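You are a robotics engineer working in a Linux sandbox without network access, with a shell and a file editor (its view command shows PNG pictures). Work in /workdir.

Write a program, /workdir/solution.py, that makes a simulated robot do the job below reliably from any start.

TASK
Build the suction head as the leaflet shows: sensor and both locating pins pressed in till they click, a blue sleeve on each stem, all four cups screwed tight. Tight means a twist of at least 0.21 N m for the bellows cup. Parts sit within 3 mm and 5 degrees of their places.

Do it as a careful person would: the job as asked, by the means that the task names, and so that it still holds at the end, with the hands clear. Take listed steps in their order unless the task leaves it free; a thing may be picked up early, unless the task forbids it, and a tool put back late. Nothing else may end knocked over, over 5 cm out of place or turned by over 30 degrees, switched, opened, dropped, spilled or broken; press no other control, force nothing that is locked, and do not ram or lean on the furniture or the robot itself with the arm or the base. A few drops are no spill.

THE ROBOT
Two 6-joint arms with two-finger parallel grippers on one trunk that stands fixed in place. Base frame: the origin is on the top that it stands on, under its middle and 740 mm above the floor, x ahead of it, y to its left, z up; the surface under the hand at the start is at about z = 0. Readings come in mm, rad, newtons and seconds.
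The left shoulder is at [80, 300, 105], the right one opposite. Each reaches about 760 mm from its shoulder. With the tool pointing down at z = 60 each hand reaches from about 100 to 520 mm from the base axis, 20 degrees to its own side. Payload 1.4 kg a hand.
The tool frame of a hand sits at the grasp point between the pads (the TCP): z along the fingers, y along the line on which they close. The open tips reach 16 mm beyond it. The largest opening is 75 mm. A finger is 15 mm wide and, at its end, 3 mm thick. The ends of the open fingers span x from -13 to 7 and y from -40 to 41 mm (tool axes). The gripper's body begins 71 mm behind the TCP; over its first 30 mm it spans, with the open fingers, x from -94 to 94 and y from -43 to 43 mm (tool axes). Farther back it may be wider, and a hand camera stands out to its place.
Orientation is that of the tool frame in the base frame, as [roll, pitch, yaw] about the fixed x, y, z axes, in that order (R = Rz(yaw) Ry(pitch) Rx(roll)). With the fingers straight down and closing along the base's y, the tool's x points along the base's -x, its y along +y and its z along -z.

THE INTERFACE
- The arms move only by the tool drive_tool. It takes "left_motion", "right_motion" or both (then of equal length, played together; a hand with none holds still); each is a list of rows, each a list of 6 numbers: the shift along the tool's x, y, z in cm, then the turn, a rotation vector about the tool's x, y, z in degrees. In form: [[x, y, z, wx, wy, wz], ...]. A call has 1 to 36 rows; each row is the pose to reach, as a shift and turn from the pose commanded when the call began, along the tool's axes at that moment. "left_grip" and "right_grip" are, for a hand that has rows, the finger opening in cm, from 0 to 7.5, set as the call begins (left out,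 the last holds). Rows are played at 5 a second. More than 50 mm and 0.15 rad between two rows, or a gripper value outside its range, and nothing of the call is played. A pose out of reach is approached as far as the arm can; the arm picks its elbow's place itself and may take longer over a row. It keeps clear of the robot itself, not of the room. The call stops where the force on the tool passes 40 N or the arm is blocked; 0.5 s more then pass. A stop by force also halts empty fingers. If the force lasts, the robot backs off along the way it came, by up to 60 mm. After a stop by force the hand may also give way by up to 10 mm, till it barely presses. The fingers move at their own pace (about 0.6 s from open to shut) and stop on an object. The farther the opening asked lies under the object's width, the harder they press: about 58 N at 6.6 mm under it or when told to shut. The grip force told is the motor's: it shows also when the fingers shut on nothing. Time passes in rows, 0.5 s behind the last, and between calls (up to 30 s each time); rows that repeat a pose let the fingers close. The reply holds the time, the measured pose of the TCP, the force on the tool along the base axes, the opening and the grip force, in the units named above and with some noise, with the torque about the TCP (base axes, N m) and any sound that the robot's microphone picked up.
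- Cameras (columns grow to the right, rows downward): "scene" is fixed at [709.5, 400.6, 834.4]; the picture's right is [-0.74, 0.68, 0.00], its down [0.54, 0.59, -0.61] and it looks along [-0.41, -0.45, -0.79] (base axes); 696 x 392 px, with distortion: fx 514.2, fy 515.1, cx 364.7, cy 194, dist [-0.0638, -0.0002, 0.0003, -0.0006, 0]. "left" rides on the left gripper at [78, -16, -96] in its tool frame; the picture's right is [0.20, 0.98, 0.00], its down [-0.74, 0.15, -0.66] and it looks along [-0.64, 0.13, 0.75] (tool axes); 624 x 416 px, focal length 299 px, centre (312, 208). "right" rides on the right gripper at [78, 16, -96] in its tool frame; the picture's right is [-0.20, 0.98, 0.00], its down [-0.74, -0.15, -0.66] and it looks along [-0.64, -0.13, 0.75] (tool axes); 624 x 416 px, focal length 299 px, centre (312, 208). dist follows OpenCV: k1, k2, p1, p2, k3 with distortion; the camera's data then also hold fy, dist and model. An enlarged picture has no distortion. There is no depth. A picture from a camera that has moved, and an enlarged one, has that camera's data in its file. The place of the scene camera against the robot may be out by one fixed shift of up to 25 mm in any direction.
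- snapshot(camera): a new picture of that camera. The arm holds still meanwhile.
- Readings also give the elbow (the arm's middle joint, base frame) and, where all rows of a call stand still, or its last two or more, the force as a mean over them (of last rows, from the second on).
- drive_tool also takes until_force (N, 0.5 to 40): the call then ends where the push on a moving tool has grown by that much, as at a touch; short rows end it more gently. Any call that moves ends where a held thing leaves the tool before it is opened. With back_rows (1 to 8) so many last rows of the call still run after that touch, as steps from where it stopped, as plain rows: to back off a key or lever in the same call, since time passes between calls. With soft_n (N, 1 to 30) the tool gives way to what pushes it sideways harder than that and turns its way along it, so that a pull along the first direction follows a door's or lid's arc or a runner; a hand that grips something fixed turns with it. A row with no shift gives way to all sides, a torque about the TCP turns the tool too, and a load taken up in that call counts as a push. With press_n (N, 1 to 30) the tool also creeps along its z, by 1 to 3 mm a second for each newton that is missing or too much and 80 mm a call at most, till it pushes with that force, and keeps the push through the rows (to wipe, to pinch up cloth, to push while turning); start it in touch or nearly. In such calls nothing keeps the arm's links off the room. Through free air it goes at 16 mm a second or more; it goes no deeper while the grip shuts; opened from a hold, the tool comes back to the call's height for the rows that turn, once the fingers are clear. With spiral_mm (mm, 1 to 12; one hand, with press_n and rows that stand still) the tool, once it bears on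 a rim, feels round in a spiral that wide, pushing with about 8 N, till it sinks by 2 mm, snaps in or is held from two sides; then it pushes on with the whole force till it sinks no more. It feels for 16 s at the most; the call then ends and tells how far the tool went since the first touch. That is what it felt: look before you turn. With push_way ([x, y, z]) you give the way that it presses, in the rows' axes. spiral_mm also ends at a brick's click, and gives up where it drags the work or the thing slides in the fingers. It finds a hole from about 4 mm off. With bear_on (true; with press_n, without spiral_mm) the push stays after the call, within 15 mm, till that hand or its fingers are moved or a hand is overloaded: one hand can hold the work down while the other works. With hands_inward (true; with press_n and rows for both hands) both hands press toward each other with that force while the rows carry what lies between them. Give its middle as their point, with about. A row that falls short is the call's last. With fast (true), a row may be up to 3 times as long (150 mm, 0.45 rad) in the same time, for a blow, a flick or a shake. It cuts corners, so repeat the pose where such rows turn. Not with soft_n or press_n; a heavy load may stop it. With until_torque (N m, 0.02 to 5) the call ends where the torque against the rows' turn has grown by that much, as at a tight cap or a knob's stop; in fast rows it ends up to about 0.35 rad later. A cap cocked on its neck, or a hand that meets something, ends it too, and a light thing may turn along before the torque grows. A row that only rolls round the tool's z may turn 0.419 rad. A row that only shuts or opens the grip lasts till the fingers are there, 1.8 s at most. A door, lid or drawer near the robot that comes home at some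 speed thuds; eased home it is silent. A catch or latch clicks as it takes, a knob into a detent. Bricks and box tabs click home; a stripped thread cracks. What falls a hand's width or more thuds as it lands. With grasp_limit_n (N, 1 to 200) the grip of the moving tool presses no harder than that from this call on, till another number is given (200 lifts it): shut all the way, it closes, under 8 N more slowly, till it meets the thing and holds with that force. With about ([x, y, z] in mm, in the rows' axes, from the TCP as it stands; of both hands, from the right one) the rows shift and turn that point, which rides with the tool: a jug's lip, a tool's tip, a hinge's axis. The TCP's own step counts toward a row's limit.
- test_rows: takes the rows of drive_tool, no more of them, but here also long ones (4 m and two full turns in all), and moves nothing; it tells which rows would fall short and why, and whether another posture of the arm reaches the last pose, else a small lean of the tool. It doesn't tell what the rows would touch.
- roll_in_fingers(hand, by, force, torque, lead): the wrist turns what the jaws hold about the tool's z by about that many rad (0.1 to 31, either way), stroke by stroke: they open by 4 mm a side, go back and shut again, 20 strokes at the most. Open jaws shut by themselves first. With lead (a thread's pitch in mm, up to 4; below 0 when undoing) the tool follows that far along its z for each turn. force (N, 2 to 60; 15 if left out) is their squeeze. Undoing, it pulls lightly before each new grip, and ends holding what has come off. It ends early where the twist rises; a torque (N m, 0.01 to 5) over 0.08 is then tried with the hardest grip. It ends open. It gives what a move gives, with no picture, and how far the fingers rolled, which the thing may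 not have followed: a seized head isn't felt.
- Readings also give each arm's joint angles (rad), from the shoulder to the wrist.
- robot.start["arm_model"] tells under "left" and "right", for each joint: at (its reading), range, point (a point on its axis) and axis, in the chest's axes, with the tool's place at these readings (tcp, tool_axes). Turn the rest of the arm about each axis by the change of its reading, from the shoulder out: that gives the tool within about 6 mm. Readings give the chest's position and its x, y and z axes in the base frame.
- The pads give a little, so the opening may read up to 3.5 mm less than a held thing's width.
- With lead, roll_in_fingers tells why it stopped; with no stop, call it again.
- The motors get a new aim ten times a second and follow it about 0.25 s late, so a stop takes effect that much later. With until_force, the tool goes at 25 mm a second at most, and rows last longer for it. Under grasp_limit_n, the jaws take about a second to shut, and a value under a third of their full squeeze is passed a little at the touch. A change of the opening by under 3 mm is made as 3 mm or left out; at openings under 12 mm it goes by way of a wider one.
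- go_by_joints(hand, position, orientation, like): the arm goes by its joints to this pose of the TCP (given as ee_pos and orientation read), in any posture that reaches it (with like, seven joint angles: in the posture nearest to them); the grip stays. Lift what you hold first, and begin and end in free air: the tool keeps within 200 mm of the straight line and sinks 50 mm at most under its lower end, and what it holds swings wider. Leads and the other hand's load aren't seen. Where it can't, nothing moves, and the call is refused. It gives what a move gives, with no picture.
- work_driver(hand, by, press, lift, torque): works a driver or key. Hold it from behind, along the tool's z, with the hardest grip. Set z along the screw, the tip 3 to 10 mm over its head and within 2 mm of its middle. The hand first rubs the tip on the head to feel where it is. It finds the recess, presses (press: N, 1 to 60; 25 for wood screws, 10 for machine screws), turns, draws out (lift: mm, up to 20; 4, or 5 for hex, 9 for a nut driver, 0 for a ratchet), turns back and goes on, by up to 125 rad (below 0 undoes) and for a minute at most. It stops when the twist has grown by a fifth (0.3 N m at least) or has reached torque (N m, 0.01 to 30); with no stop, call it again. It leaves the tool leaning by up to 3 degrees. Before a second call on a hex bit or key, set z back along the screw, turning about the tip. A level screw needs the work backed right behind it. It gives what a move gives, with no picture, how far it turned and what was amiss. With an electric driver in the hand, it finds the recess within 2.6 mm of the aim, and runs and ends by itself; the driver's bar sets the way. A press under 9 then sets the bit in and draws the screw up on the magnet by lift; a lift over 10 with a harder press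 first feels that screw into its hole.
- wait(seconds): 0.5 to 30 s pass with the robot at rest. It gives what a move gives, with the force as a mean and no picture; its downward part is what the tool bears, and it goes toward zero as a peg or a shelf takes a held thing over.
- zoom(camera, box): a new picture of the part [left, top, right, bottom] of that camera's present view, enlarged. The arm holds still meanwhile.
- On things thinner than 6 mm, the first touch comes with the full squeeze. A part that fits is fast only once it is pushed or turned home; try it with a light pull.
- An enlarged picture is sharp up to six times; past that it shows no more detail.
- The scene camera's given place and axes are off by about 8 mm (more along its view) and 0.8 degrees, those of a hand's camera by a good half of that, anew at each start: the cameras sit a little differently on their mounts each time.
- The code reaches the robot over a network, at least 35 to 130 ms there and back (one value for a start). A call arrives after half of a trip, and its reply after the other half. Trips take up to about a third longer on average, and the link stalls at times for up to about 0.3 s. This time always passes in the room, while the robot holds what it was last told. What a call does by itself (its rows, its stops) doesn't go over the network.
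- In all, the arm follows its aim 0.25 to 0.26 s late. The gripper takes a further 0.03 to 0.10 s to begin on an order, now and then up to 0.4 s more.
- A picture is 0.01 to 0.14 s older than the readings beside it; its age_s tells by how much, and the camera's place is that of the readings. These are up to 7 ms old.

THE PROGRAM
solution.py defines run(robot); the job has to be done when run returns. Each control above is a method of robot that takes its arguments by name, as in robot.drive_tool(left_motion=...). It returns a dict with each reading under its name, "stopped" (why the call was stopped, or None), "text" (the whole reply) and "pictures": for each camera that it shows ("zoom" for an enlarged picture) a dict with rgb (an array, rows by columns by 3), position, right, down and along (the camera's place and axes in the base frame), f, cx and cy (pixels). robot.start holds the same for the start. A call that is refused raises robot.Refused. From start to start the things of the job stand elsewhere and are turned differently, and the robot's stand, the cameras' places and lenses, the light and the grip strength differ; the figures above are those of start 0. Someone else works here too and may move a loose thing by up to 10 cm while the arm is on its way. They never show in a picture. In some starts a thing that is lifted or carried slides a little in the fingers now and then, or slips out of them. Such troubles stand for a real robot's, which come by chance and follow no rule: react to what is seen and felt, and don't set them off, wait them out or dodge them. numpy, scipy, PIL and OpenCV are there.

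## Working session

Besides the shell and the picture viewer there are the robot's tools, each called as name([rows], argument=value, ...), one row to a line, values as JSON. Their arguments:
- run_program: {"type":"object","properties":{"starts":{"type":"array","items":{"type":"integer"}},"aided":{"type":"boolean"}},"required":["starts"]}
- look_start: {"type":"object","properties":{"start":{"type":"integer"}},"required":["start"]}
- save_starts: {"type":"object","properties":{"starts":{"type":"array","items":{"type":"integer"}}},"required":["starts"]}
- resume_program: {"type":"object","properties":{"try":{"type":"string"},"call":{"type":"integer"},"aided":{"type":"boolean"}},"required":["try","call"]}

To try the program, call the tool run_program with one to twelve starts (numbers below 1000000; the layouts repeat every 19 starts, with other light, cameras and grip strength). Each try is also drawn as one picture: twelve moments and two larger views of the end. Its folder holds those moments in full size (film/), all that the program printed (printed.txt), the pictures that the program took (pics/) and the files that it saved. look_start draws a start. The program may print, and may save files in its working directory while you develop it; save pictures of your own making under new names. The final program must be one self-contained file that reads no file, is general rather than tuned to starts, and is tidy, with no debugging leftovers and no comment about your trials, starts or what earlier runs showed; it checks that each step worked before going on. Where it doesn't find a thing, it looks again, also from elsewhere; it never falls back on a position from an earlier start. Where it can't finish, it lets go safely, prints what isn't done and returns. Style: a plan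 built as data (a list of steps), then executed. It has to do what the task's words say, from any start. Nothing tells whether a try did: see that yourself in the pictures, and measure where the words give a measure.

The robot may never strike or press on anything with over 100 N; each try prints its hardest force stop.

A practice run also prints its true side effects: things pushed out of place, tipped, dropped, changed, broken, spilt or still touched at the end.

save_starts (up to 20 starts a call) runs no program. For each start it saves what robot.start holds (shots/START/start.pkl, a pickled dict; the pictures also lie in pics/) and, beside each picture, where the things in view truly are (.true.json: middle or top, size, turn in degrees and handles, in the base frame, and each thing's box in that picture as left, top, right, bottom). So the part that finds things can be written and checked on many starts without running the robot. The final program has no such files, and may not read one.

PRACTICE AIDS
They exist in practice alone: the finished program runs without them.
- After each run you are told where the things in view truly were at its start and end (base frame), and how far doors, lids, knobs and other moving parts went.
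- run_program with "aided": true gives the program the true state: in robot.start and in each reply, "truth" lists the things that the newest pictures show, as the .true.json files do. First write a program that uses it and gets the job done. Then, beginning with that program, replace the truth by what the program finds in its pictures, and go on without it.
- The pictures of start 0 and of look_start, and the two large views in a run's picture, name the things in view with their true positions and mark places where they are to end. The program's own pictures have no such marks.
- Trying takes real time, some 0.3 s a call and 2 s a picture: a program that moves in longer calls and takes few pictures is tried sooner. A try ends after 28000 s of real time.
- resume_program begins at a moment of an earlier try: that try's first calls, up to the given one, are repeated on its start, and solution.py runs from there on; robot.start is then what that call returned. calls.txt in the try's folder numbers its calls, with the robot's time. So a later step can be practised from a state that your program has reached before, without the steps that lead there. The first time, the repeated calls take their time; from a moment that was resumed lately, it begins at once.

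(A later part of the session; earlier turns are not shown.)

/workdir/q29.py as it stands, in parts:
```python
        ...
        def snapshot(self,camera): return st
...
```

```bash
cd /workdir && cat > solution.py <<'E'
def run(robot):
    s=robot.start;r=robot.snapshot(camera='left')
    print(s['left_ee_pos'],s['left_orientation'],s['left_contact_force'],s['left_width'],[(t['centre'],t['tilt']) for t in r['truth'] if 'pin' in t['name'] and t['centre'][2]>60])
E
ls runs/055_start474/pics | grep png | sed -n 66,100p | tr '\n' ' '
```

```text
185_zoom.png 188_left.png 189_zoom.png 192_left.png 193_zoom.png 196_left.png 197_zoom.png 208_scene.png 210_left.png 211_zoom.png 216_left.png 217_zoom.png 220_left.png 221_zoom.png 225_left.png 226_zoom.png 231_left.png 232_zoom.png 236_left.png 237_zoom.png 240_left.png 241_zoom.png 248_left.png 249_zoom.png 250_scene.png 252_left.png 253_zoom.png 256_scene.png 258_left.png 259_zoom.png 264_left.png 265_zoom.png 271_left.png 272_zoom.png 275_left.png 
```

resume_program(try="055_start474", call=123, aided=true)

```text
start 474: the program ran to its end; ended at 234 s after 1 calls; force stops 0; side effects: sh pin0 is still touched; picture: runs/058_start474/film.png
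truly, at the start (base frame, mm): spacer sleeve middle [353.0, 398.0, 11.0], turned -63.0 degrees; spacer sleeve middle [207.0, 326.0, 11.0], turned -89.0 degrees; spacer sleeve middle [147.0, 101.0, 11.0], turned -73.0 degrees; spacer sleeve middle [226.0, 30.0, 11.0], turned -84.0 degrees; bellows cup middle [231.0, 470.0, 19.0], turned 172.0 degrees; bellows cup middle [297.0, 490.0, 19.0], turned -166.0 degrees; bellows cup middle [143.0, 47.0, 19.0], turned -147.0 degrees; bellows cup middle [438.0, -49.0, 19.0], turned 169.0 degrees; locating pin middle [413.0, 131.0, 37.0], turned -163.0 degrees; locating pin middle [445.0, 26.0, 37.0], turned -163.0 degrees; part sensor middle [429.0, 79.0, 36.0], turned -163.0 degrees; leaflet middle [594.0, 286.0, 133.0], turned -89.0 degrees; pin holder middle [429.0, 79.0, 10.0], turned -73.0 degrees
truly, at the end (base frame, mm): spacer sleeve middle [353.0, 398.0, 11.0], turned -63.0 degrees; spacer sleeve middle [207.0, 326.0, 11.0], turned -89.0 degrees; spacer sleeve middle [147.0, 101.0, 11.0], turned -73.0 degrees; spacer sleeve middle [226.0, 30.0, 11.0], turned -84.0 degrees; bellows cup middle [231.0, 470.0, 19.0], turned 172.0 degrees; bellows cup middle [297.0, 490.0, 19.0], turned -166.0 degrees; bellows cup middle [143.0, 47.0, 19.0], turned -147.0 degrees; bellows cup middle [438.0, -49.0, 19.0], turned 169.0 degrees; locating pin middle [276.0, 210.0, 89.0], turned 84.0 degrees; locating pin middle [445.0, 26.0, 37.0], turned -163.0 degrees; part sensor middle [318.0, 210.0, 74.0], turned 169.0 degrees; pin holder middle [429.0, 79.0, 10.0], turned -73.0 degrees; leaflet middle [594.0, 286.0, 133.0], turned -89.0 degrees
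[274.0, 207.6, 98.4] [3.122, -0.004, 0.765] [0.1, -0.2, -1.1] 16.8 [([276.0, 210.0, 89.0], 0)]
```

resume_program(try="055_start474", call=128, aided=true)

```text
start 474: the program ran to its end; ended at 242 s after 1 calls; force stops 0; side effects: sh pin0 is still touched; picture: runs/059_start474/film.png
truly, at the start (base frame, mm): spacer sleeve middle [353.0, 398.0, 11.0], turned -63.0 degrees; spacer sleeve middle [207.0, 326.0, 11.0], turned -89.0 degrees; spacer sleeve middle [147.0, 101.0, 11.0], turned -73.0 degrees; spacer sleeve middle [226.0, 30.0, 11.0], turned -84.0 degrees; bellows cup middle [231.0, 470.0, 19.0], turned 172.0 degrees; bellows cup middle [297.0, 490.0, 19.0], turned -166.0 degrees; bellows cup middle [143.0, 47.0, 19.0], turned -147.0 degrees; bellows cup middle [438.0, -49.0, 19.0], turned 169.0 degrees; locating pin middle [413.0, 131.0, 37.0], turned -163.0 degrees; locating pin middle [445.0, 26.0, 37.0], turned -163.0 degrees; part sensor middle [429.0, 79.0, 36.0], turned -163.0 degrees; leaflet middle [594.0, 286.0, 133.0], turned -89.0 degrees; pin holder middle [429.0, 79.0, 10.0], turned -73.0 degrees
truly, at the end (base frame, mm): spacer sleeve middle [353.0, 398.0, 11.0], turned -63.0 degrees; spacer sleeve middle [207.0, 326.0, 11.0], turned -89.0 degrees; spacer sleeve middle [147.0, 101.0, 11.0], turned -73.0 degrees; spacer sleeve middle [226.0, 30.0, 11.0], turned -84.0 degrees; bellows cup middle [231.0, 470.0, 19.0], turned 172.0 degrees; bellows cup middle [297.0, 490.0, 19.0], turned -166.0 degrees; bellows cup middle [143.0, 47.0, 19.0], turned -147.0 degrees; bellows cup middle [438.0, -49.0, 19.0], turned 169.0 degrees; locating pin middle [275.0, 210.0, 83.0], turned 84.0 degrees; locating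 pin middle [445.0, 26.0, 37.0], turned -163.0 degrees; part sensor middle [318.0, 210.0, 74.0], turned 169.0 degrees; pin holder middle [429.0, 79.0, 10.0], turned -73.0 degrees; leaflet middle [594.0, 286.0, 133.0], turned -89.0 degrees
[272.8, 207.5, 92.9] [3.094, -0.028, 0.766] [-1.0, -0.4, 4.3] 16.8 [([275.0, 210.0, 83.0], 2)]
```

```bash
cd /workdir && cp final_055.py solution.py && wc -l solution.py && ls
```

```text
2456 solution.py
build.py
cal.py
cal2.py
cal3.py
calls.py
dev.py
devtail.py
dv.py
dv2.py
dv3.py
dv4.py
dv5.py
dv6.py
dv7.py
e.py
e1.py
e2.py
e3.py
e4.py
e5.py
ed.py
endv.py
f1.py
f2.py
f3.py
f4.py
f5.py
f6.py
f7.py
f8.py
final_038.py
final_040.py
final_047.py
final_055.py
fr.py
fr2.py
g1.py
k1.py
kin0.py
l1.py
lc
lf
lfl.py
lint.py
maps.py
mont.py
o1.txt
o2.txt
p1.py
p2.py
p3.py
p4.py
p5.py
p6.py
p7.py
p8.py
pics
q1.py
q10.py
q11.py
q12.py
q13.py
q14.py
q15.py
q16.py
q17.py
q18.py
q19.py
q2.py
q20.py
q21.py
q22.py
q23.py
q24.py
q25.py
q26.py
q27.py
q28.py
q29.py
q3.py
q30.py
q31.py
q32.py
q33.py
q34.py
q35.py
q4.py
q5.py
q6.py
q7.py
q8.py
q9.py
r1.py
r2.py
replay.py
runs
shots
show.py
solution.py
src
src_018
src_019
src_020
src_021
src_024
src_033
src_035
src_037
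src_038
src_047
start0
t1.py
t2.py
t3.py
t4.py
t5.py
t6.py
t7.py
t8.py
u1.py
u2.py
u3.pkl
u3.py
u4.py
u5.py
u6.py
v
vis0.py
w1.py
x1.py
xlib.py
y1.py
y2.py
```

```bash
cd /workdir && cat src/j_fit.py
```

```text
# ---------------------------------------------------------------- fitting parts

PITCH = 1.25
TWIST = 0.47
ATTEMPTS = 10


class Job(Handling):
    """The steps of the work."""

    def seat_of(self, step, height=0.0, plate=None):
        """The pose of a part whose foot is on the step's seat, so high over the plate."""
        return (self.bench.plate if plate is None else plate) @ pose((*step.seat, height))

    def measure_at_seat(self, arm, step):
        """The pose of the seat's mouth; what the hand holds is measured afresh in the same pictures."""
        points = apply(self.seat_of(step), patch(10, 10, 0, 20))
        views = self.hand_views(arm, np.vstack([points, apply(arm.tool @ arm.grip, step.kind.shape.hull())]))
        if arm.held and not self.sight_grip(arm, views):
            raise Setback(f"the {step.kind.name} is not made out in the fingers")
        return self.seat_of(step, step.kind.mouth, self.sight_plate(arm, views))

    def height_on_seat(self, arm, step, expected):
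        """How high over the plate the hand camera shows the foot of the step's part, or None."""
        def tried(height):
            place = self.seat_of(step, height, plate)
            shape = Group([(kind.shape, np.eye(4))], self.bench.screens(place, ()))
            fit = find_edges(views[::-1], shape, lambda x: inverse(views[0].camera) @ place @ pose(x), np.zeros(3),
                             np.array([0.5, 0.5, 3]), grid(0, 0, (2.5, 0.5)), (3, 2, 1.5), keep=1)
            log('  on seat', height, fit.x, fit.share, fit.count, show=(views, shape, fit) if height == expected else None)  #DEV
            return fit.share * (fit.count > 30), height + fit.x[2]

        kind = step.kind
        views = self.hand_views(arm, np.vstack([apply(self.seat_of(step, height), kind.shape.hull())
                                                for height in (kind.home, kind.mouth)]))
        plate = self.sight_plate(arm, views)
        share, height = tried(expected)
        if share < 0.7:
            share, height = max(tried(height) for height in np.arange(kind.home, kind.mouth + 1, 4))
        return height if share > 0.5 else None

    def inspect(self, step):
        """Looks whether the step's part is on its seat, from elsewhere too if need be; returns its height or None."""
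        arm, built = self.busy, self.bench.built
        for posture in [None] + self.plate_postures(arm, 4):
            if posture is not None:
                self.go(arm, posture, OPEN)
            expected = built.pop(step.key)
            height = self.height_on_seat(arm, step, expected)
            built[step.key] = expected if height is None else max(height, step.kind.home)
            if height is not None:
                return height
        del built[step.key]
        self.find_another(step.kind, self.seat_of(step)[:3, 3])
        return None

    def check(self, step):
        height = self.inspect(step)
        log('checked', step.kind.name, height and height - step.kind.home)  #DEV
        if height is None or height > step.kind.home + 2:
            raise Setback(f"the {step.kind.name} is not home on its seat")
        self.bench.built[step.key] = step.kind.home

    def line_up(self, arm, step, offset):
        """Brings the held part to just over its seat, offset along the heading; returns the seat's mouth."""
        cost, heading, _ = self.best_heading(arm, step, arm.grip)
        if cost == np.inf:
            raise Setback(f"the {step.kind.name} cannot be fitted as it is held")
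        self.go(arm, self.seat_path(arm, step, arm.grip, heading)[-1])
        for attempt in range(6):
            mouth = shifted(self.measure_at_seat(arm, step), turn("z", heading)[:, 0] * offset)
            foot = inverse(mouth) @ arm.tool @ arm.grip
            log('  foot', foot[:3, 3], foot[:2, 2] / DEG)  #DEV
            aside, tilt, height = norm(foot[:2, 3]), norm(foot[:2, 2]), foot[2, 3]
            if aside < 0.4 + 0.12 * attempt and tilt < 1.2 * DEG and 0 < height < HOVER + 3:
                break
            arm.ease_onto(self.tool_at(arm, mouth, heading, -HOVER))
        return mouth

    def tool_at(self, arm, mouth, heading, depth):
        """The tool's pose when it holds a part at this heading and so deep in the seat."""
        return mouth @ flat_pose(0, 0, heading - bearing(mouth[:, 0]), -depth) @ inverse(arm.grip)

    def feel_in(self, arm, mouth, bite):
        """Lowers the part, and draws it about if it stands on the seat's rim; tells whether it went in."""
        self.lower(arm, mouth, 5.0, force=1.0)
        inward = bearing((mouth - arm.tool @ arm.grip)[:3, 3])
        for angle in inward + np.array([0, 120, -120]) * DEG:
            if self.depth(arm, mouth) < bite - 0.7:
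                aside = (mouth - arm.tool @ arm.grip)[:3, 3] * (1, 1, 0) + 1.2 * turn("z", angle)[:, 0]
                self.lower(arm, mouth, 5.0, aside=aside)
        if bite - 1.6 < self.depth(arm, mouth) < bite:
            self.lower(arm, mouth, 8.0, force=1.0)
        return self.depth(arm, mouth) >= bite

    def enter(self, step):
        """Fetches a part and lowers it until its foot is in the seat; returns the arm and the seat's mouth."""
        arm = self.fetch(step)
        for offset in (0, 0, 1.2, -1.2, 0, 2.4, -2.4):
            mouth = self.line_up(arm, step, offset)
            if self.feel_in(arm, mouth, step.kind.bite):
                return arm, mouth
            log('! missed', step.kind.name)  #DEV
            self.withdraw(arm, mouth)
        raise Setback(f"the {step.kind.name} does not enter its seat")

    def come_round(self, step):
        """Lowers open fingers round the part on the step's seat.

        Returns the arm, the seat's mouth, the hand's heading and how far the hand can turn from it.
        """
        kind = step.kind
        ways = [(self.best_heading(arm, step, grip_for(kind, lean), 4), arm, lean)
                for arm, lean in itertools.product(self.arms, LEANS)]
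        (cost, heading, span), arm, lean = min(ways, key=lambda w: w[0][0] + 10 * abs(w[2]) + 4 * (not w[1].sightings))
        if cost == np.inf:
            raise Setback(f"no hand can get round the {kind.name} on its seat")
        self.calibrate(arm)
        arm.grip = grip_for(kind, lean)
        self.go(arm, self.seat_path(arm, step, arm.grip, heading)[-1], kind.width + PLAY)
        mouth = self.measure_at_seat(arm, step)
        arm.ease_onto(self.tool_at(arm, mouth, heading, -HOVER - 6))
        arm.ease_onto(self.tool_at(arm, mouth, heading, kind.mouth - self.bench.built[step.key]))
        return arm, mouth, heading, span

    def grip_on_seat(self, arm, step):
        arm.set_fingers(0)
        if not arm.holds(step.kind):
            raise Setback(f"the fingers did not close on the {step.kind.name}")

    def hold_in_seat(self, step):
        """Gets a part into its seat, or takes hold of the one that is there; returns the arm and the seat's mouth."""
        if step.key not in self.bench.built:
            return self.enter(step)
        arm, mouth, _, _ = self.come_round(step)
        self.grip_on_seat(arm, step)
        return arm, mouth

    def withdraw(self, arm, mouth):
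        self.lower(arm, mouth, -8.0)
        arm.relax()

    def leave(self, arm, step, mouth):
        """Lets go of the part on its seat and lifts the fingers off it."""
        kind = step.kind
        self.bench.built[step.key] = np.clip(kind.mouth - self.depth(arm, mouth), kind.home, kind.mouth)
        self.let_go(arm, kind)
        self.rise(arm, kind.shape.height - kind.hold + 12)

    def has_clicked(self):
        """Whether a click has been heard since the step began."""
        return any(sound in arm.heard for arm in self.arms for sound in ("snap", "click"))

    def press_until_click(self, arm, step, mouth):
        """Presses harder and harder; a part that its hole does not guide is drawn back."""
        for force in (2, 6, 10, 15, 20, 25, 30, 35):
            self.lower(arm, mouth, -step.kind.home, force)
            if self.has_clicked():
                return
            foot = (inverse(mouth) @ arm.tool @ arm.grip)[:3, 3]
            if arm.held and force > 2 and (foot[2] > step.kind.home / 2 or norm(foot[:2]) > 4 + force / 4):
                self.withdraw(arm, mouth)
                raise Setback(f"the {step.kind.name} does not go down its hole")
        raise Setback(f"the {step.kind.name} does not click")

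    def press_in(self, step):
        """Presses a part into its hole; only its click tells that it is home."""
        if not self.has_clicked():
            arm, mouth = self.hold_in_seat(step)
            self.press_until_click(arm, step, mouth)
            self.leave(arm, step, mouth)
        self.bench.built[step.key] = step.kind.home

    def slide_on(self, step):
        """Slides a sleeve down its stem to the plate."""
        if self.bench.built.get(step.key, np.inf) > step.kind.home + 2:
            arm, mouth = self.hold_in_seat(step)
            self.lower(arm, mouth, step.kind.mouth - 3)
            for force in (1, 3, 6):
                self.lower(arm, mouth, step.kind.mouth, force)
                if self.depth(arm, mouth) > step.kind.mouth - 1.5:
                    break
            if arm.held and self.depth(arm, mouth) < 6:
                self.withdraw(arm, mouth)
                raise Setback("the sleeve does not go down its stem")
            self.leave(arm, step, mouth)
        self.check(step)

    def screw_on(self, step):
        """Sets a cup on its stem with a first turn, takes it anew and screws it tight."""
        if step.key not in self.bench.built:
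            arm, mouth = self.enter(step)
            _, heading, span = self.best_heading(arm, step, arm.grip)
            if span:
                self.stroke(arm, mouth, heading - span)
            self.leave(arm, step, mouth)
        self.tighten(step)
        self.check(step)

    def angle_to(self, arm, heading):
        """How far the hand has to turn inward to get to the heading."""
        return wrapped(bearing((arm.tool @ arm.grip)[:, 0]) - heading - 1.2) + 1.2

    def stroke(self, arm, mouth, last):
        """Turns the cup in until the hand has the last heading; tells whether the twist rose before that."""
        angle, depth = self.angle_to(arm, last), self.depth(arm, mouth)
        path = [arm.reach(self.tool_at(arm, mouth, last + angle - turned, depth + PITCH * turned / (2 * np.pi)))
                for turned in np.linspace(0, angle, 2 + int(abs(angle) / 0.16))[1:]]
        try:
            arm.follow(path, push=arm.lead_for(arm.grip[:3, 3], -2 * UP), until_torque=0.35)
        except Stop as stop:
            log('  stop', str(stop)[20:60], self.angle_to(arm, last) / DEG, arm.torque)  #DEV
            if "torque" not in str(stop):
                raise
            return True
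        log('  stroke', angle / DEG, (inverse(mouth) @ arm.tool @ arm.grip)[:3, 3], arm.force, arm.torque, arm.width)  #DEV
        return False

    def snug(self, arm, mouth, last, idle):
        """Turns on in small steps; tells whether the twist got to its mark over the idle one."""
        depth, before = self.depth(arm, mouth), 0.0
        for left in np.arange(self.angle_to(arm, last) - 4 * DEG, -4 * DEG, -4 * DEG)[:8]:
            arm.follow([arm.reach(self.tool_at(arm, mouth, last + left, depth))], push=np.zeros(6))
            twist = arm.torque[2] - idle
            log('  snug', left / DEG, self.angle_to(arm, last) / DEG, twist, arm.force, arm.heard)  #DEV
            if twist > TWIST and before > 0.6 * TWIST:
                return True
            before = twist
        return False

    def tighten(self, step):
        """Screws the cup that stands on its stem home, stroke by stroke, and twists it tight."""
        arm, mouth, first, span = self.come_round(step)
        depth, idle = CUPS.mouth - self.bench.built[step.key], [0.05]
        for count in range(int(6 * 2 * np.pi / span)):
            self.grip_on_seat(arm, step)
            if self.stroke(arm, mouth, first - span):
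                if self.snug(arm, mouth, first - span, np.clip(np.median(idle), 0, 0.2)):
                    log('tight', round(np.degrees((count + 1) * span - self.angle_to(arm, first - span))), 'lean', round(lean_of(arm.grip) / DEG), 'idle', np.median(idle))  #DEV
                    return self.leave(arm, step, mouth)
            else:
                idle.append(arm.torque[2])
            turned = span - self.angle_to(arm, first - span)
            depth = min(depth + PITCH * turned / (2 * np.pi), CUPS.mouth - CUPS.home)
            self.let_go(arm, CUPS)
            arm.follow([arm.reach(self.tool_at(arm, mouth, first - angle, depth))
                        for angle in np.linspace(turned, 0, 12)[1:]])
        raise Setback("the cup does not get tight")

    # -- going on after a setback

    def get_free(self, step):
        """Leaves a part that is in its seat there, opens fingers that carry nothing, and lifts the hand.

        Tells whether a part has been lost on the way.
        """
        arm, lost = self.busy, False
        arm.relax()
        if arm.held:
            foot = (inverse(self.seat_of(step, step.kind.mouth)) @ arm.tool @ arm.grip)[:3, 3]
            lost = arm.is_empty and norm(foot[:2]) > 12
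            log('lost' if arm.is_empty else '  held', arm.width, foot, arm.heard)  #DEV
            if lost:
                arm.held = None
            elif arm.is_empty or self.has_clicked() or norm(foot[:2]) < 4 and foot[2] < 0.5 - step.kind.bite:
                self.leave(arm, step, self.seat_of(step, step.kind.mouth))
        if not arm.held and arm.opening == 0:
            self.let_go(arm, step.kind)
        self.rise(arm, 20)
        return lost

    def recover(self, step, attempt):
        """Frees the hand and finds out what has become of the step's part; a stubborn one is taken anew."""
        if self.busy is None:
            return
        if self.get_free(step):
            self.find_another(step.kind, self.busy.tool[:3, 3])
        elif step.key in self.bench.built:
            self.inspect(step)
        elif self.busy.held and attempt % 3 == 0:
            self.set_down(self.busy, step)

    def carry_out(self, step):
        """Does the step, beginning anew after each setback; the last setback is passed on."""
        for arm in self.arms:
            arm.heard = ""
        for attempt in range(ATTEMPTS):
            try:
                if attempt:
                    self.recover(step, attempt)
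                return step.action(self, step)
            except (Setback, self.robot.Refused) as setback:
                log('SETBACK', step.kind and step.kind.name, step.seat, setback)  #DEV
                if attempt == ATTEMPTS - 1:
                    raise
                print(f"Trying again to {step.words}: {setback}.")

    def finish(self, unfinished=None):
        """Sets down what is still held from an unfinished step and takes the hand out of the way."""
        if self.busy is not None:
            if unfinished:
                self.get_free(unfinished)
            if self.busy.held:
                self.set_down(self.busy, unfinished)
            self.go(self.busy, self.homes[self.busy], OPEN)
            if not unfinished:
                self.step_aside(self.busy)

    def prepare(self, step):
        """Begins with a fresh look at the bench."""
        self.bench, self.scene_fault = Bench(), np.eye(4)
        for arm in self.arms:
            arm.forget_calibration()
        self.get_ready()
        self.take_stock()
        log('plate', self.bench.plate[:3, 3], bearing(self.bench.plate[:, 0]) / DEG, len(self.bench.parts))  #DEV
```

```bash
cd /workdir && cat src/i_job.py
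```

```text
# ---------------------------------------------------------------- taking parts and setting them down

@dataclass
class Grasp:
    """A way to hold a part where it rests: its pose in the tool's frame, and how it is turned on the bench.

    With a slant, the hand comes in from so far ahead and draws the part out that way.
    """
    arm: Arm
    part: Part
    grip: np.ndarray
    heading: float
    tip: float
    slant: float = 0.0
    opening: float = 0.0
    cost: float = 0.0

    def place(self):
        heading = self.part.heading + np.pi * (self.tip < 0) if self.part.lying else self.heading
        return self.part.kind.resting(self.part.spot, heading, self.tip)

    def aside(self):
        return self.slant * turn("z", self.heading)[:, 0]

    def tool(self, height=0.0):
        """The tool's pose at a height on its way to the part."""
        return shifted(self.place() @ inverse(self.grip), way_up(height, self.aside()))

    def clear(self):
        """How far the hand has to rise for its fingertips to be over the part."""
        return self.part.top + 6 - apply(self.tool(), (0, 0, Fingers.TIP))[2]

    def path(self):
        """Postures from the grasp up to the one over it from which the part is measured; or None."""
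        clear = self.clear()
        over = max(FLOOR + 14 + Fingers.TIP - self.tool()[2, 3], clear + 3)
        return self.arm.column(self.tool(), (0, clear / 2, clear, (clear + over) / 2, over), clear - 2, self.aside())

    def lifts_freely(self, obstacles):
        """Whether the part gets no nearer to anything on its way up than it is where it rests."""
        shape = self.part.kind.shape
        axis = apply(self.place(), np.linspace(0.6 * shape.radius, shape.height - 0.6 * shape.radius, 3)[:, None] * UP)
        ways = np.array([way_up(height, self.aside()) for height in range(0, 72, 4)])
        gaps = obstacles.distance(axis + ways[:, None], 40.0).min(1) - shape.radius
        return gaps.min() > min(gaps[0] - 0.5, 2)


def lean_of(grip):
    return np.arctan2(grip[2, 0], -grip[2, 2])


def tips_to_stand(kind, grip):
    """The angles by which a part held thus may be tipped when it is let go to stand on the table.

    A sleeve or a cup that is let go a little tipped falls into place.
    """
    balls, tips = hand_balls("left", kind.width + PLAY), [0, 10, -10, 18, -18] if kind in (SLEEVES, CUPS) else [0]
    heights = [apply(kind.resting(np.zeros(3), 0, tip * DEG) @ inverse(grip), balls[:, :3])[:, 2] for tip in tips]
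    return [tip * DEG for tip, height in zip(tips, heights) if (height - balls[:, 3]).min() > 1.5]


def strain(gap, posture):
    """How awkward a posture is that keeps this gap."""
    return 12 / max(gap, 0.5) + 10 * max(0.15 - leeway(posture), 0) + 0.15 * abs(posture[5])


def headings_at(arm, position, step):
    """Headings of the hand at a position, in the order in which a screw is turned in."""
    return bearing(position - BASES[arm.hand]) - np.arange(-132, 133, step) * DEG


def attitudes(arm, part, step):
    """The headings from which a part may be taken, each with the angle by which it is tipped that way."""
    if part.lying:
        return [(part.heading, part.tip), (part.heading + np.pi, -part.tip)]
    return [(heading, part.tip) for heading in headings_at(arm, part.spot, step)]


def rated(grasp, obstacles):
    """The grasp with the opening that suits it and its cost, or None if there is no room for it."""
    arm, part, path = grasp.arm, grasp.part, grasp.path()
    for play in (14, 8) if path is not None else ():
        gap = obstacles.clearance(arm, np.array(path), arm.carried(part.kind.width + play)).min()
        if gap > 1.5 and grasp.lifts_freely(obstacles):
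            blind = [not is_in_sight(arm, posture, part.middle, obstacles) for posture in (path[2], path[-1])]
            grasp.cost = strain(gap, path[0]) + 6 / play + 4 * blind[0] + 12 * blind[1] + 0.07 * abs(grasp.slant)
            grasp.opening = part.kind.width + play
            return grasp
    return None


class Handling(Cell):
    """Choosing parts, taking them and setting them down."""

    def seat_path(self, arm, step, grip, heading):
        """Postures with a part held thus at home, over its seat, and well clear of it; or None."""
        kind = step.kind
        tool = pose(apply(self.bench.plate, (*step.seat, kind.home)), turn("z", heading)) @ inverse(grip)
        rise = kind.mouth - kind.home + HOVER + 6
        return arm.column(tool, (0, rise, rise + 22), straight=rise)

    def seat_strains(self, arm, step, grip, headings):
        """How awkward it is at each heading to fit a part held thus; infinite where it can't be done."""
        kind, obstacles = step.kind, self.obstacles(arm, step.seat)
        foot = apply(self.bench.plate, (*step.seat, kind.mouth + HOVER + 3))
        balls, strains = arm.carried(kind.width + PLAY), []
        for heading in headings:
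            path = self.seat_path(arm, step, grip, heading)
            gap = -1 if path is None else obstacles.clearance(arm, np.array(path), balls[balls[:, 3] > 2.5]).min()
            blind = gap > 3 and not is_in_sight(arm, path[1], foot, obstacles)
            strains.append(strain(gap, path[1]) + 2 * blind if gap > 3 else np.inf)
        return np.array(strains)

    def best_heading(self, arm, step, grip, least_steps=0):
        """The cost of fitting a part held thus, the heading to do it at, and how far the hand can turn from it."""
        headings = headings_at(arm, apply(self.bench.plate, (*step.seat, 0)), 8)
        strains = self.seat_strains(arm, step, grip, headings)
        if step.kind is not CUPS:
            return strains.min(), headings[strains.argmin()], 0.0
        spans = [(first, last) for first, last in itertools.product(range(len(headings)), repeat=2)
                 if least_steps <= last - first <= 18]
        costs = [strains[first:last + 1].max() + 30 / max(last - first, 3) for first, last in spans]
        first, last = spans[int(np.argmin(costs))]
        return min(costs), headings[first], headings[first] - headings[last]

    def fitting_costs(self, step):
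        """A function that gives the cost of fitting the step's part with an arm and a lean."""
        @functools.lru_cache(None)
        def cost(arm, lean):
            grip = grip_for(step.kind, lean)
            regrips = 1 if tips_to_stand(step.kind, grip) else 2
            fitting = min(self.best_heading(arm, step, grip)[0], regrips * REGRIP_COST)
            return fitting + 10 * abs(wrapped(lean)) + 4 * (not arm.sightings)

        return cost

    def choices(self, parts, arms, fitting, thorough=False):
        """Grasps on the parts, the best first; they may call for setting the part down.

        A thorough choice has more headings and slanted ways, and leaves out no costly ones.
        """
        options = []
        for arm, part in itertools.product(arms, parts):
            if norm((part.spot - BASES[arm.hand])[:2]) > 720 or arm in part.barred:
                continue
            obstacles = self.obstacles(arm, part)
            slants = (0, 18, -18, 36, -36) if thorough and part.slot is None else (0,)
            for lean, (heading, tip) in itertools.product(LEANS, attitudes(arm, part, 6 if thorough else 12)):
                least = fitting(arm, lean + tip) + sum(3 + 5 * (np.cos(heading - other) > 0.9) for other in part.tried)
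                if thorough or least < min((option.cost for option in options), default=np.inf):
                    grasps = (Grasp(arm, part, grip_for(part.kind, lean + tip), heading, tip, s) for s in slants)
                    for grasp in filter(None, (rated(grasp, obstacles) for grasp in grasps)):
                        grasp.cost += least
                        options.append(grasp)
                        if grasp.cost < least + 3:
                            break
        return sorted(options, key=lambda grasp: grasp.cost)

    def choose(self, step):
        """The best grasp for the step, or None. A part that lies on the plate comes first."""
        parts, fitting = self.bench.parts_of(step.kind), self.fitting_costs(step)
        for group in ([part for part in parts if part.spot[2] > 30], parts):
            options = self.choices(group, self.arms, fitting)
            if not options or options[0].cost > 13:
                options = self.choices(group, self.arms, fitting, thorough=True)
            if options:
                return options[0]
        return None

    def choose_after_search(self, step):
        """Like choose, after a closer look at the parts whose places are in doubt and a search for lacking ones."""
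        for part in self.bench.parts_of(step.kind):
            if part.doubt > 2 and part in self.bench.parts:
                self.confirm(part)
        grasp = self.choose(step)
        while grasp is None and self.find_another(step.kind, self.bench.plate[:3, 3]):
            grasp = self.choose(step)
        return grasp

    def fetch(self, step):
        """The arm that holds a part for the step in a way that lets it be fitted."""
        for _ in range(4):
            if not (self.busy and self.busy.held):
                self.survey_from_above()
                grasp = self.choose(step) or self.choose_after_search(step)
                if grasp is None:
                    self.bench.forget_doubtful()
                    raise Setback(f"no {step.kind.name} is to be found within reach")
                self.take(self.approach(step, grasp))
            if self.best_heading(self.busy, step, self.busy.grip)[0] < np.inf:
                return self.busy
            self.set_down(self.busy, step)
        raise Setback(f"the {step.kind.name} cannot be held so as to fit it")

    def approach(self, step, grasp):
        """Measures the part from above; returns this grasp, or a better one for the part as it then is known."""
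        arm, part, name = grasp.arm, grasp.part, grasp.part.kind.name
        log(name, arm.hand, part.spot.round(), 'lean', round(lean_of(grasp.grip) / DEG), 'tip', round(grasp.tip / DEG), 'slant', grasp.slant, 'heading', round(grasp.heading / DEG), 'cost', grasp.cost)  #DEV
        part.tried += (grasp.heading,)
        try:
            self.calibrate(arm)
        except Setback:
            part.barred += (arm,)
            raise
        self.go(arm, self.free_path(grasp)[-1], grasp.opening)
        if not self.sight_part(arm, part) and not (part in self.bench.parts and self.sight_part(arm, part)):
            if not (part in self.bench.parts and self.confirm(part)):
                self.find_another(part.kind, part.spot)
            raise Setback(f"the {name} is not as it was")
        if self.is_feasible(grasp):
            return grasp
        for grasp in filter(self.is_feasible, self.choices([part], [arm], self.fitting_costs(step), True)[:150]):
            log('! other grasp', round(lean_of(grasp.grip) / DEG), 'heading', round(grasp.heading / DEG), 'slant', grasp.slant, 'cost', grasp.cost)  #DEV
            self.go(arm, grasp.path()[-1], grasp.opening)
            return grasp
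        part.barred += (arm,)
        raise Setback(f"the {arm.hand} hand cannot get at the {name}")

    def is_free(self, grasp):
        arm, path = grasp.arm, grasp.path()
        obstacles = self.obstacles(arm, grasp.part)
        return (path is not None and grasp.lifts_freely(obstacles)
                and obstacles.clearance(arm, np.array(path), arm.carried(grasp.opening)).min() > 0.5)

    def is_feasible(self, grasp):
        """Whether the grasp's path is free, also of the robot's body if the hand is a little off."""
        if not self.is_free(grasp):
            return False
        arm = grasp.arm
        near = [arm.posture_for(shifted(grasp.tool(), 4 * turn("z", k * np.pi / 2)[:, 0] - 3 * UP)) for k in range(4)]
        return arm.is_let_through(grasp.path()[::-1] + [posture for posture in near if posture is not None])

    def free_path(self, grasp):
        """The grasp's path, if it is still free as the bench is known now."""
        if not self.is_free(grasp):
            raise Setback(f"the way to the {grasp.part.kind.name}'s place is not free")
        return grasp.path()

    def poise(self, grasp):
        """Corrects the hand's place until the open fingers stand just over the part."""
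        arm, part = grasp.arm, grasp.part
        arm.follow(self.free_path(grasp)[:1:-1], step=8)
        for attempt in range(5):
            self.free_path(grasp)
            arm.ease_onto(grasp.tool(grasp.clear() - 2))
            if is_in_sight(arm, arm.posture, part.middle, self.obstacles(arm, part)) and not self.sight_part(arm, part):
                raise Setback(f"the {part.kind.name} is no longer under the fingers")
            log('  poised', (arm.tool - grasp.tool(grasp.clear() - 2))[:3, 3])  #DEV
            if norm((grasp.tool(grasp.clear() - 2) - arm.tool)[:2, 3]) < 1.5 + 0.4 * attempt:
                return
        raise Setback(f"the hand does not come to rest over the {part.kind.name}")

    def take(self, grasp):
        """Comes down round the part, grips it and lifts it."""
        arm, part, name = grasp.arm, grasp.part, grasp.part.kind.name
        self.poise(grasp)
        path = self.free_path(grasp)
        try:
            arm.follow([arm.reach(grasp.tool(height)) for height in np.linspace(grasp.clear() - 6, 0, 7)], step=6)
            log('  down', (arm.tool - grasp.tool())[:3, 3], arm.force)  #DEV
            if 4.5 < (arm.tool - grasp.tool())[2, 3] < 12:
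                arm.follow(path[:1], step=3, push=0.5 * (path[0] - arm.posture))
                log('  down', (arm.tool - grasp.tool())[:3, 3], arm.force)  #DEV
            if (arm.tool - grasp.tool())[2, 3] > 6.5:
                raise Setback(f"the fingers do not get down round the {name}")
            arm.set_fingers(0)
            log('  closed', arm.width, arm.force)  #DEV
            if not arm.holds(part.kind):
                arm.set_fingers(grasp.opening)
                raise Setback(f"the fingers did not close on the {name}")
            grip = inverse(arm.tool) @ grasp.place()
            arm.held, arm.grip = part, shifted(grip, (0, -apply(grip, UP * part.kind.hold)[1], 0))
            arm.taken_with = arm.grip
            self.bench.parts.remove(part)
            self.bench.ground.append(part.spot[:2])
        finally:
            if grasp.slant:
                arm.follow(path[1:-1], step=8)
        self.rise(arm)

    def free_spots(self, arm):
        """Places on the table with room round them, those in easy reach of both this arm and the plate first."""
        bench = self.bench
        fitter = min(BASES.values(), key=lambda base: norm(bench.plate[:3, 3] - base))
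        table = cv2.convexHull(np.float32(bench.ground + [bench.plate[:2, 3]] + [p.spot[:2] for p in bench.parts]))
        spots = apply(bench.plate, patch(360, 210, -PLATE_TOP, 40))
        room = self.obstacles(arm).distance(spots + 25 * UP, 110.0)
        inside = np.array([cv2.pointPolygonTest(table, tuple(spot[:2]), True) for spot in spots])
        cost = np.abs(norm(spots - fitter) - 370) + 0.3 * norm(spots - BASES[arm.hand]) - 2 * room
        used = norm(spots[:, None, :2] - bench.ground[-3:]).min(1) < 15
        return [spots[k] for k in cost.argsort() if room[k] > 45 and inside[k] > 0 and not used[k]]

    def ways_to_set_down(self, arm):
        """Gives grasps that set the held part on the table, upright if it can be, the easiest of each spot first."""
        kind, lean, obstacles = arm.held.kind, lean_of(arm.grip), self.obstacles(arm)
        flat = [np.sign(lean) * tip * DEG for tip in (90, 74, 106) if abs(lean) > 40 * DEG]
        for tip, spot in itertools.product(tips_to_stand(kind, arm.grip) + flat, self.free_spots(arm)[:24]):
            options, lying = [], tip in flat
            for heading in headings_at(arm, spot, 12):
                part = Part(kind, spot, 4.0, heading + np.pi * (tip < 0), lying * np.pi / 2)
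                options.append(rated(Grasp(arm, part, arm.grip, heading, tip), obstacles))
            yield from sorted(filter(None, options), key=lambda grasp: grasp.cost)[:None if lying else 1]

    def way_to_set_down(self, arm, step):
        """The first way after which the part can be taken with a better grip for the step, or else the best."""
        fitting, ways = self.fitting_costs(step), []
        wanted = max(fitting(arm, lean_of(arm.grip)) - 8, REGRIP_COST)
        for grasp in filter(self.is_feasible, itertools.islice(self.ways_to_set_down(arm), 150)):
            again = self.choices([grasp.part], self.arms, fitting)
            ways.append((again[0].cost if again else np.inf, grasp))
            if ways[-1][0] < wanted:
                break
        if not ways:
            raise Setback(f"there is no place to set the {step.kind.name} down")
        return min(ways, key=lambda way: way[0])[1]

    def set_down(self, arm, step):
        """Sets the held part on the table, so that it can be taken anew for the step."""
        grasp = self.way_to_set_down(arm, step)
        log('! set down', grasp.part.spot, 'heading', round(grasp.heading / DEG), 'tip', round(grasp.tip / DEG))  #DEV
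        self.go(arm, grasp.path()[-1])
        views = self.hand_views(arm, apply(arm.tool @ arm.grip, arm.held.kind.shape.hull()), 35)
        self.survey_by_hand(arm, views[0])
        self.sight_grip(arm, views)
        grasp.grip = arm.grip
        self.free_path(grasp)
        goal = pose(grasp.place()[:3, 3])
        with suppress(Stop):  # a part that hangs lower than is known touches down early
            arm.ease_onto(grasp.tool(8))
            self.lower(arm, goal, 0.5, force=2.5)
        if arm.is_empty or self.depth(arm, goal) < -8 and arm.force[2] < 5:
            raise Setback(f"the {grasp.part.kind.name} does not get down to the table")
        self.let_go(arm, grasp.part.kind)
        self.bench.parts.append(grasp.part)
        self.rise(arm)

    def depth(self, arm, mouth):
        """How far the foot of the held part is under a pose."""
        return -(inverse(mouth) @ arm.tool @ arm.grip)[2, 3]

    def lower(self, arm, mouth, depth, force=0.0, aside=np.zeros(3)):
        """Leads the part's foot so deep under the pose and so far aside, and bears on it with a force."""
        down = -mouth[:3, 2]
        way = down * (depth - self.depth(arm, mouth)) + aside
        path = [arm.reach(shifted(arm.tool, way * share)) for share in np.linspace(0, 1, 2 + int(norm(way) / 6))[1:]]
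        arm.follow(path, step=3, push=arm.lead_for(arm.grip[:3, 3], down * force + 1.5 * unit(aside)))
        log('  lowered', depth, force, (inverse(mouth) @ arm.tool @ arm.grip)[:3, 3], (inverse(mouth) @ arm.tool @ arm.grip)[:2, 2] / DEG, arm.force, arm.heard)  #DEV

    def let_go(self, arm, kind):
        arm.relax()
        arm.set_fingers(kind.width + PLAY)
        arm.held = None
```

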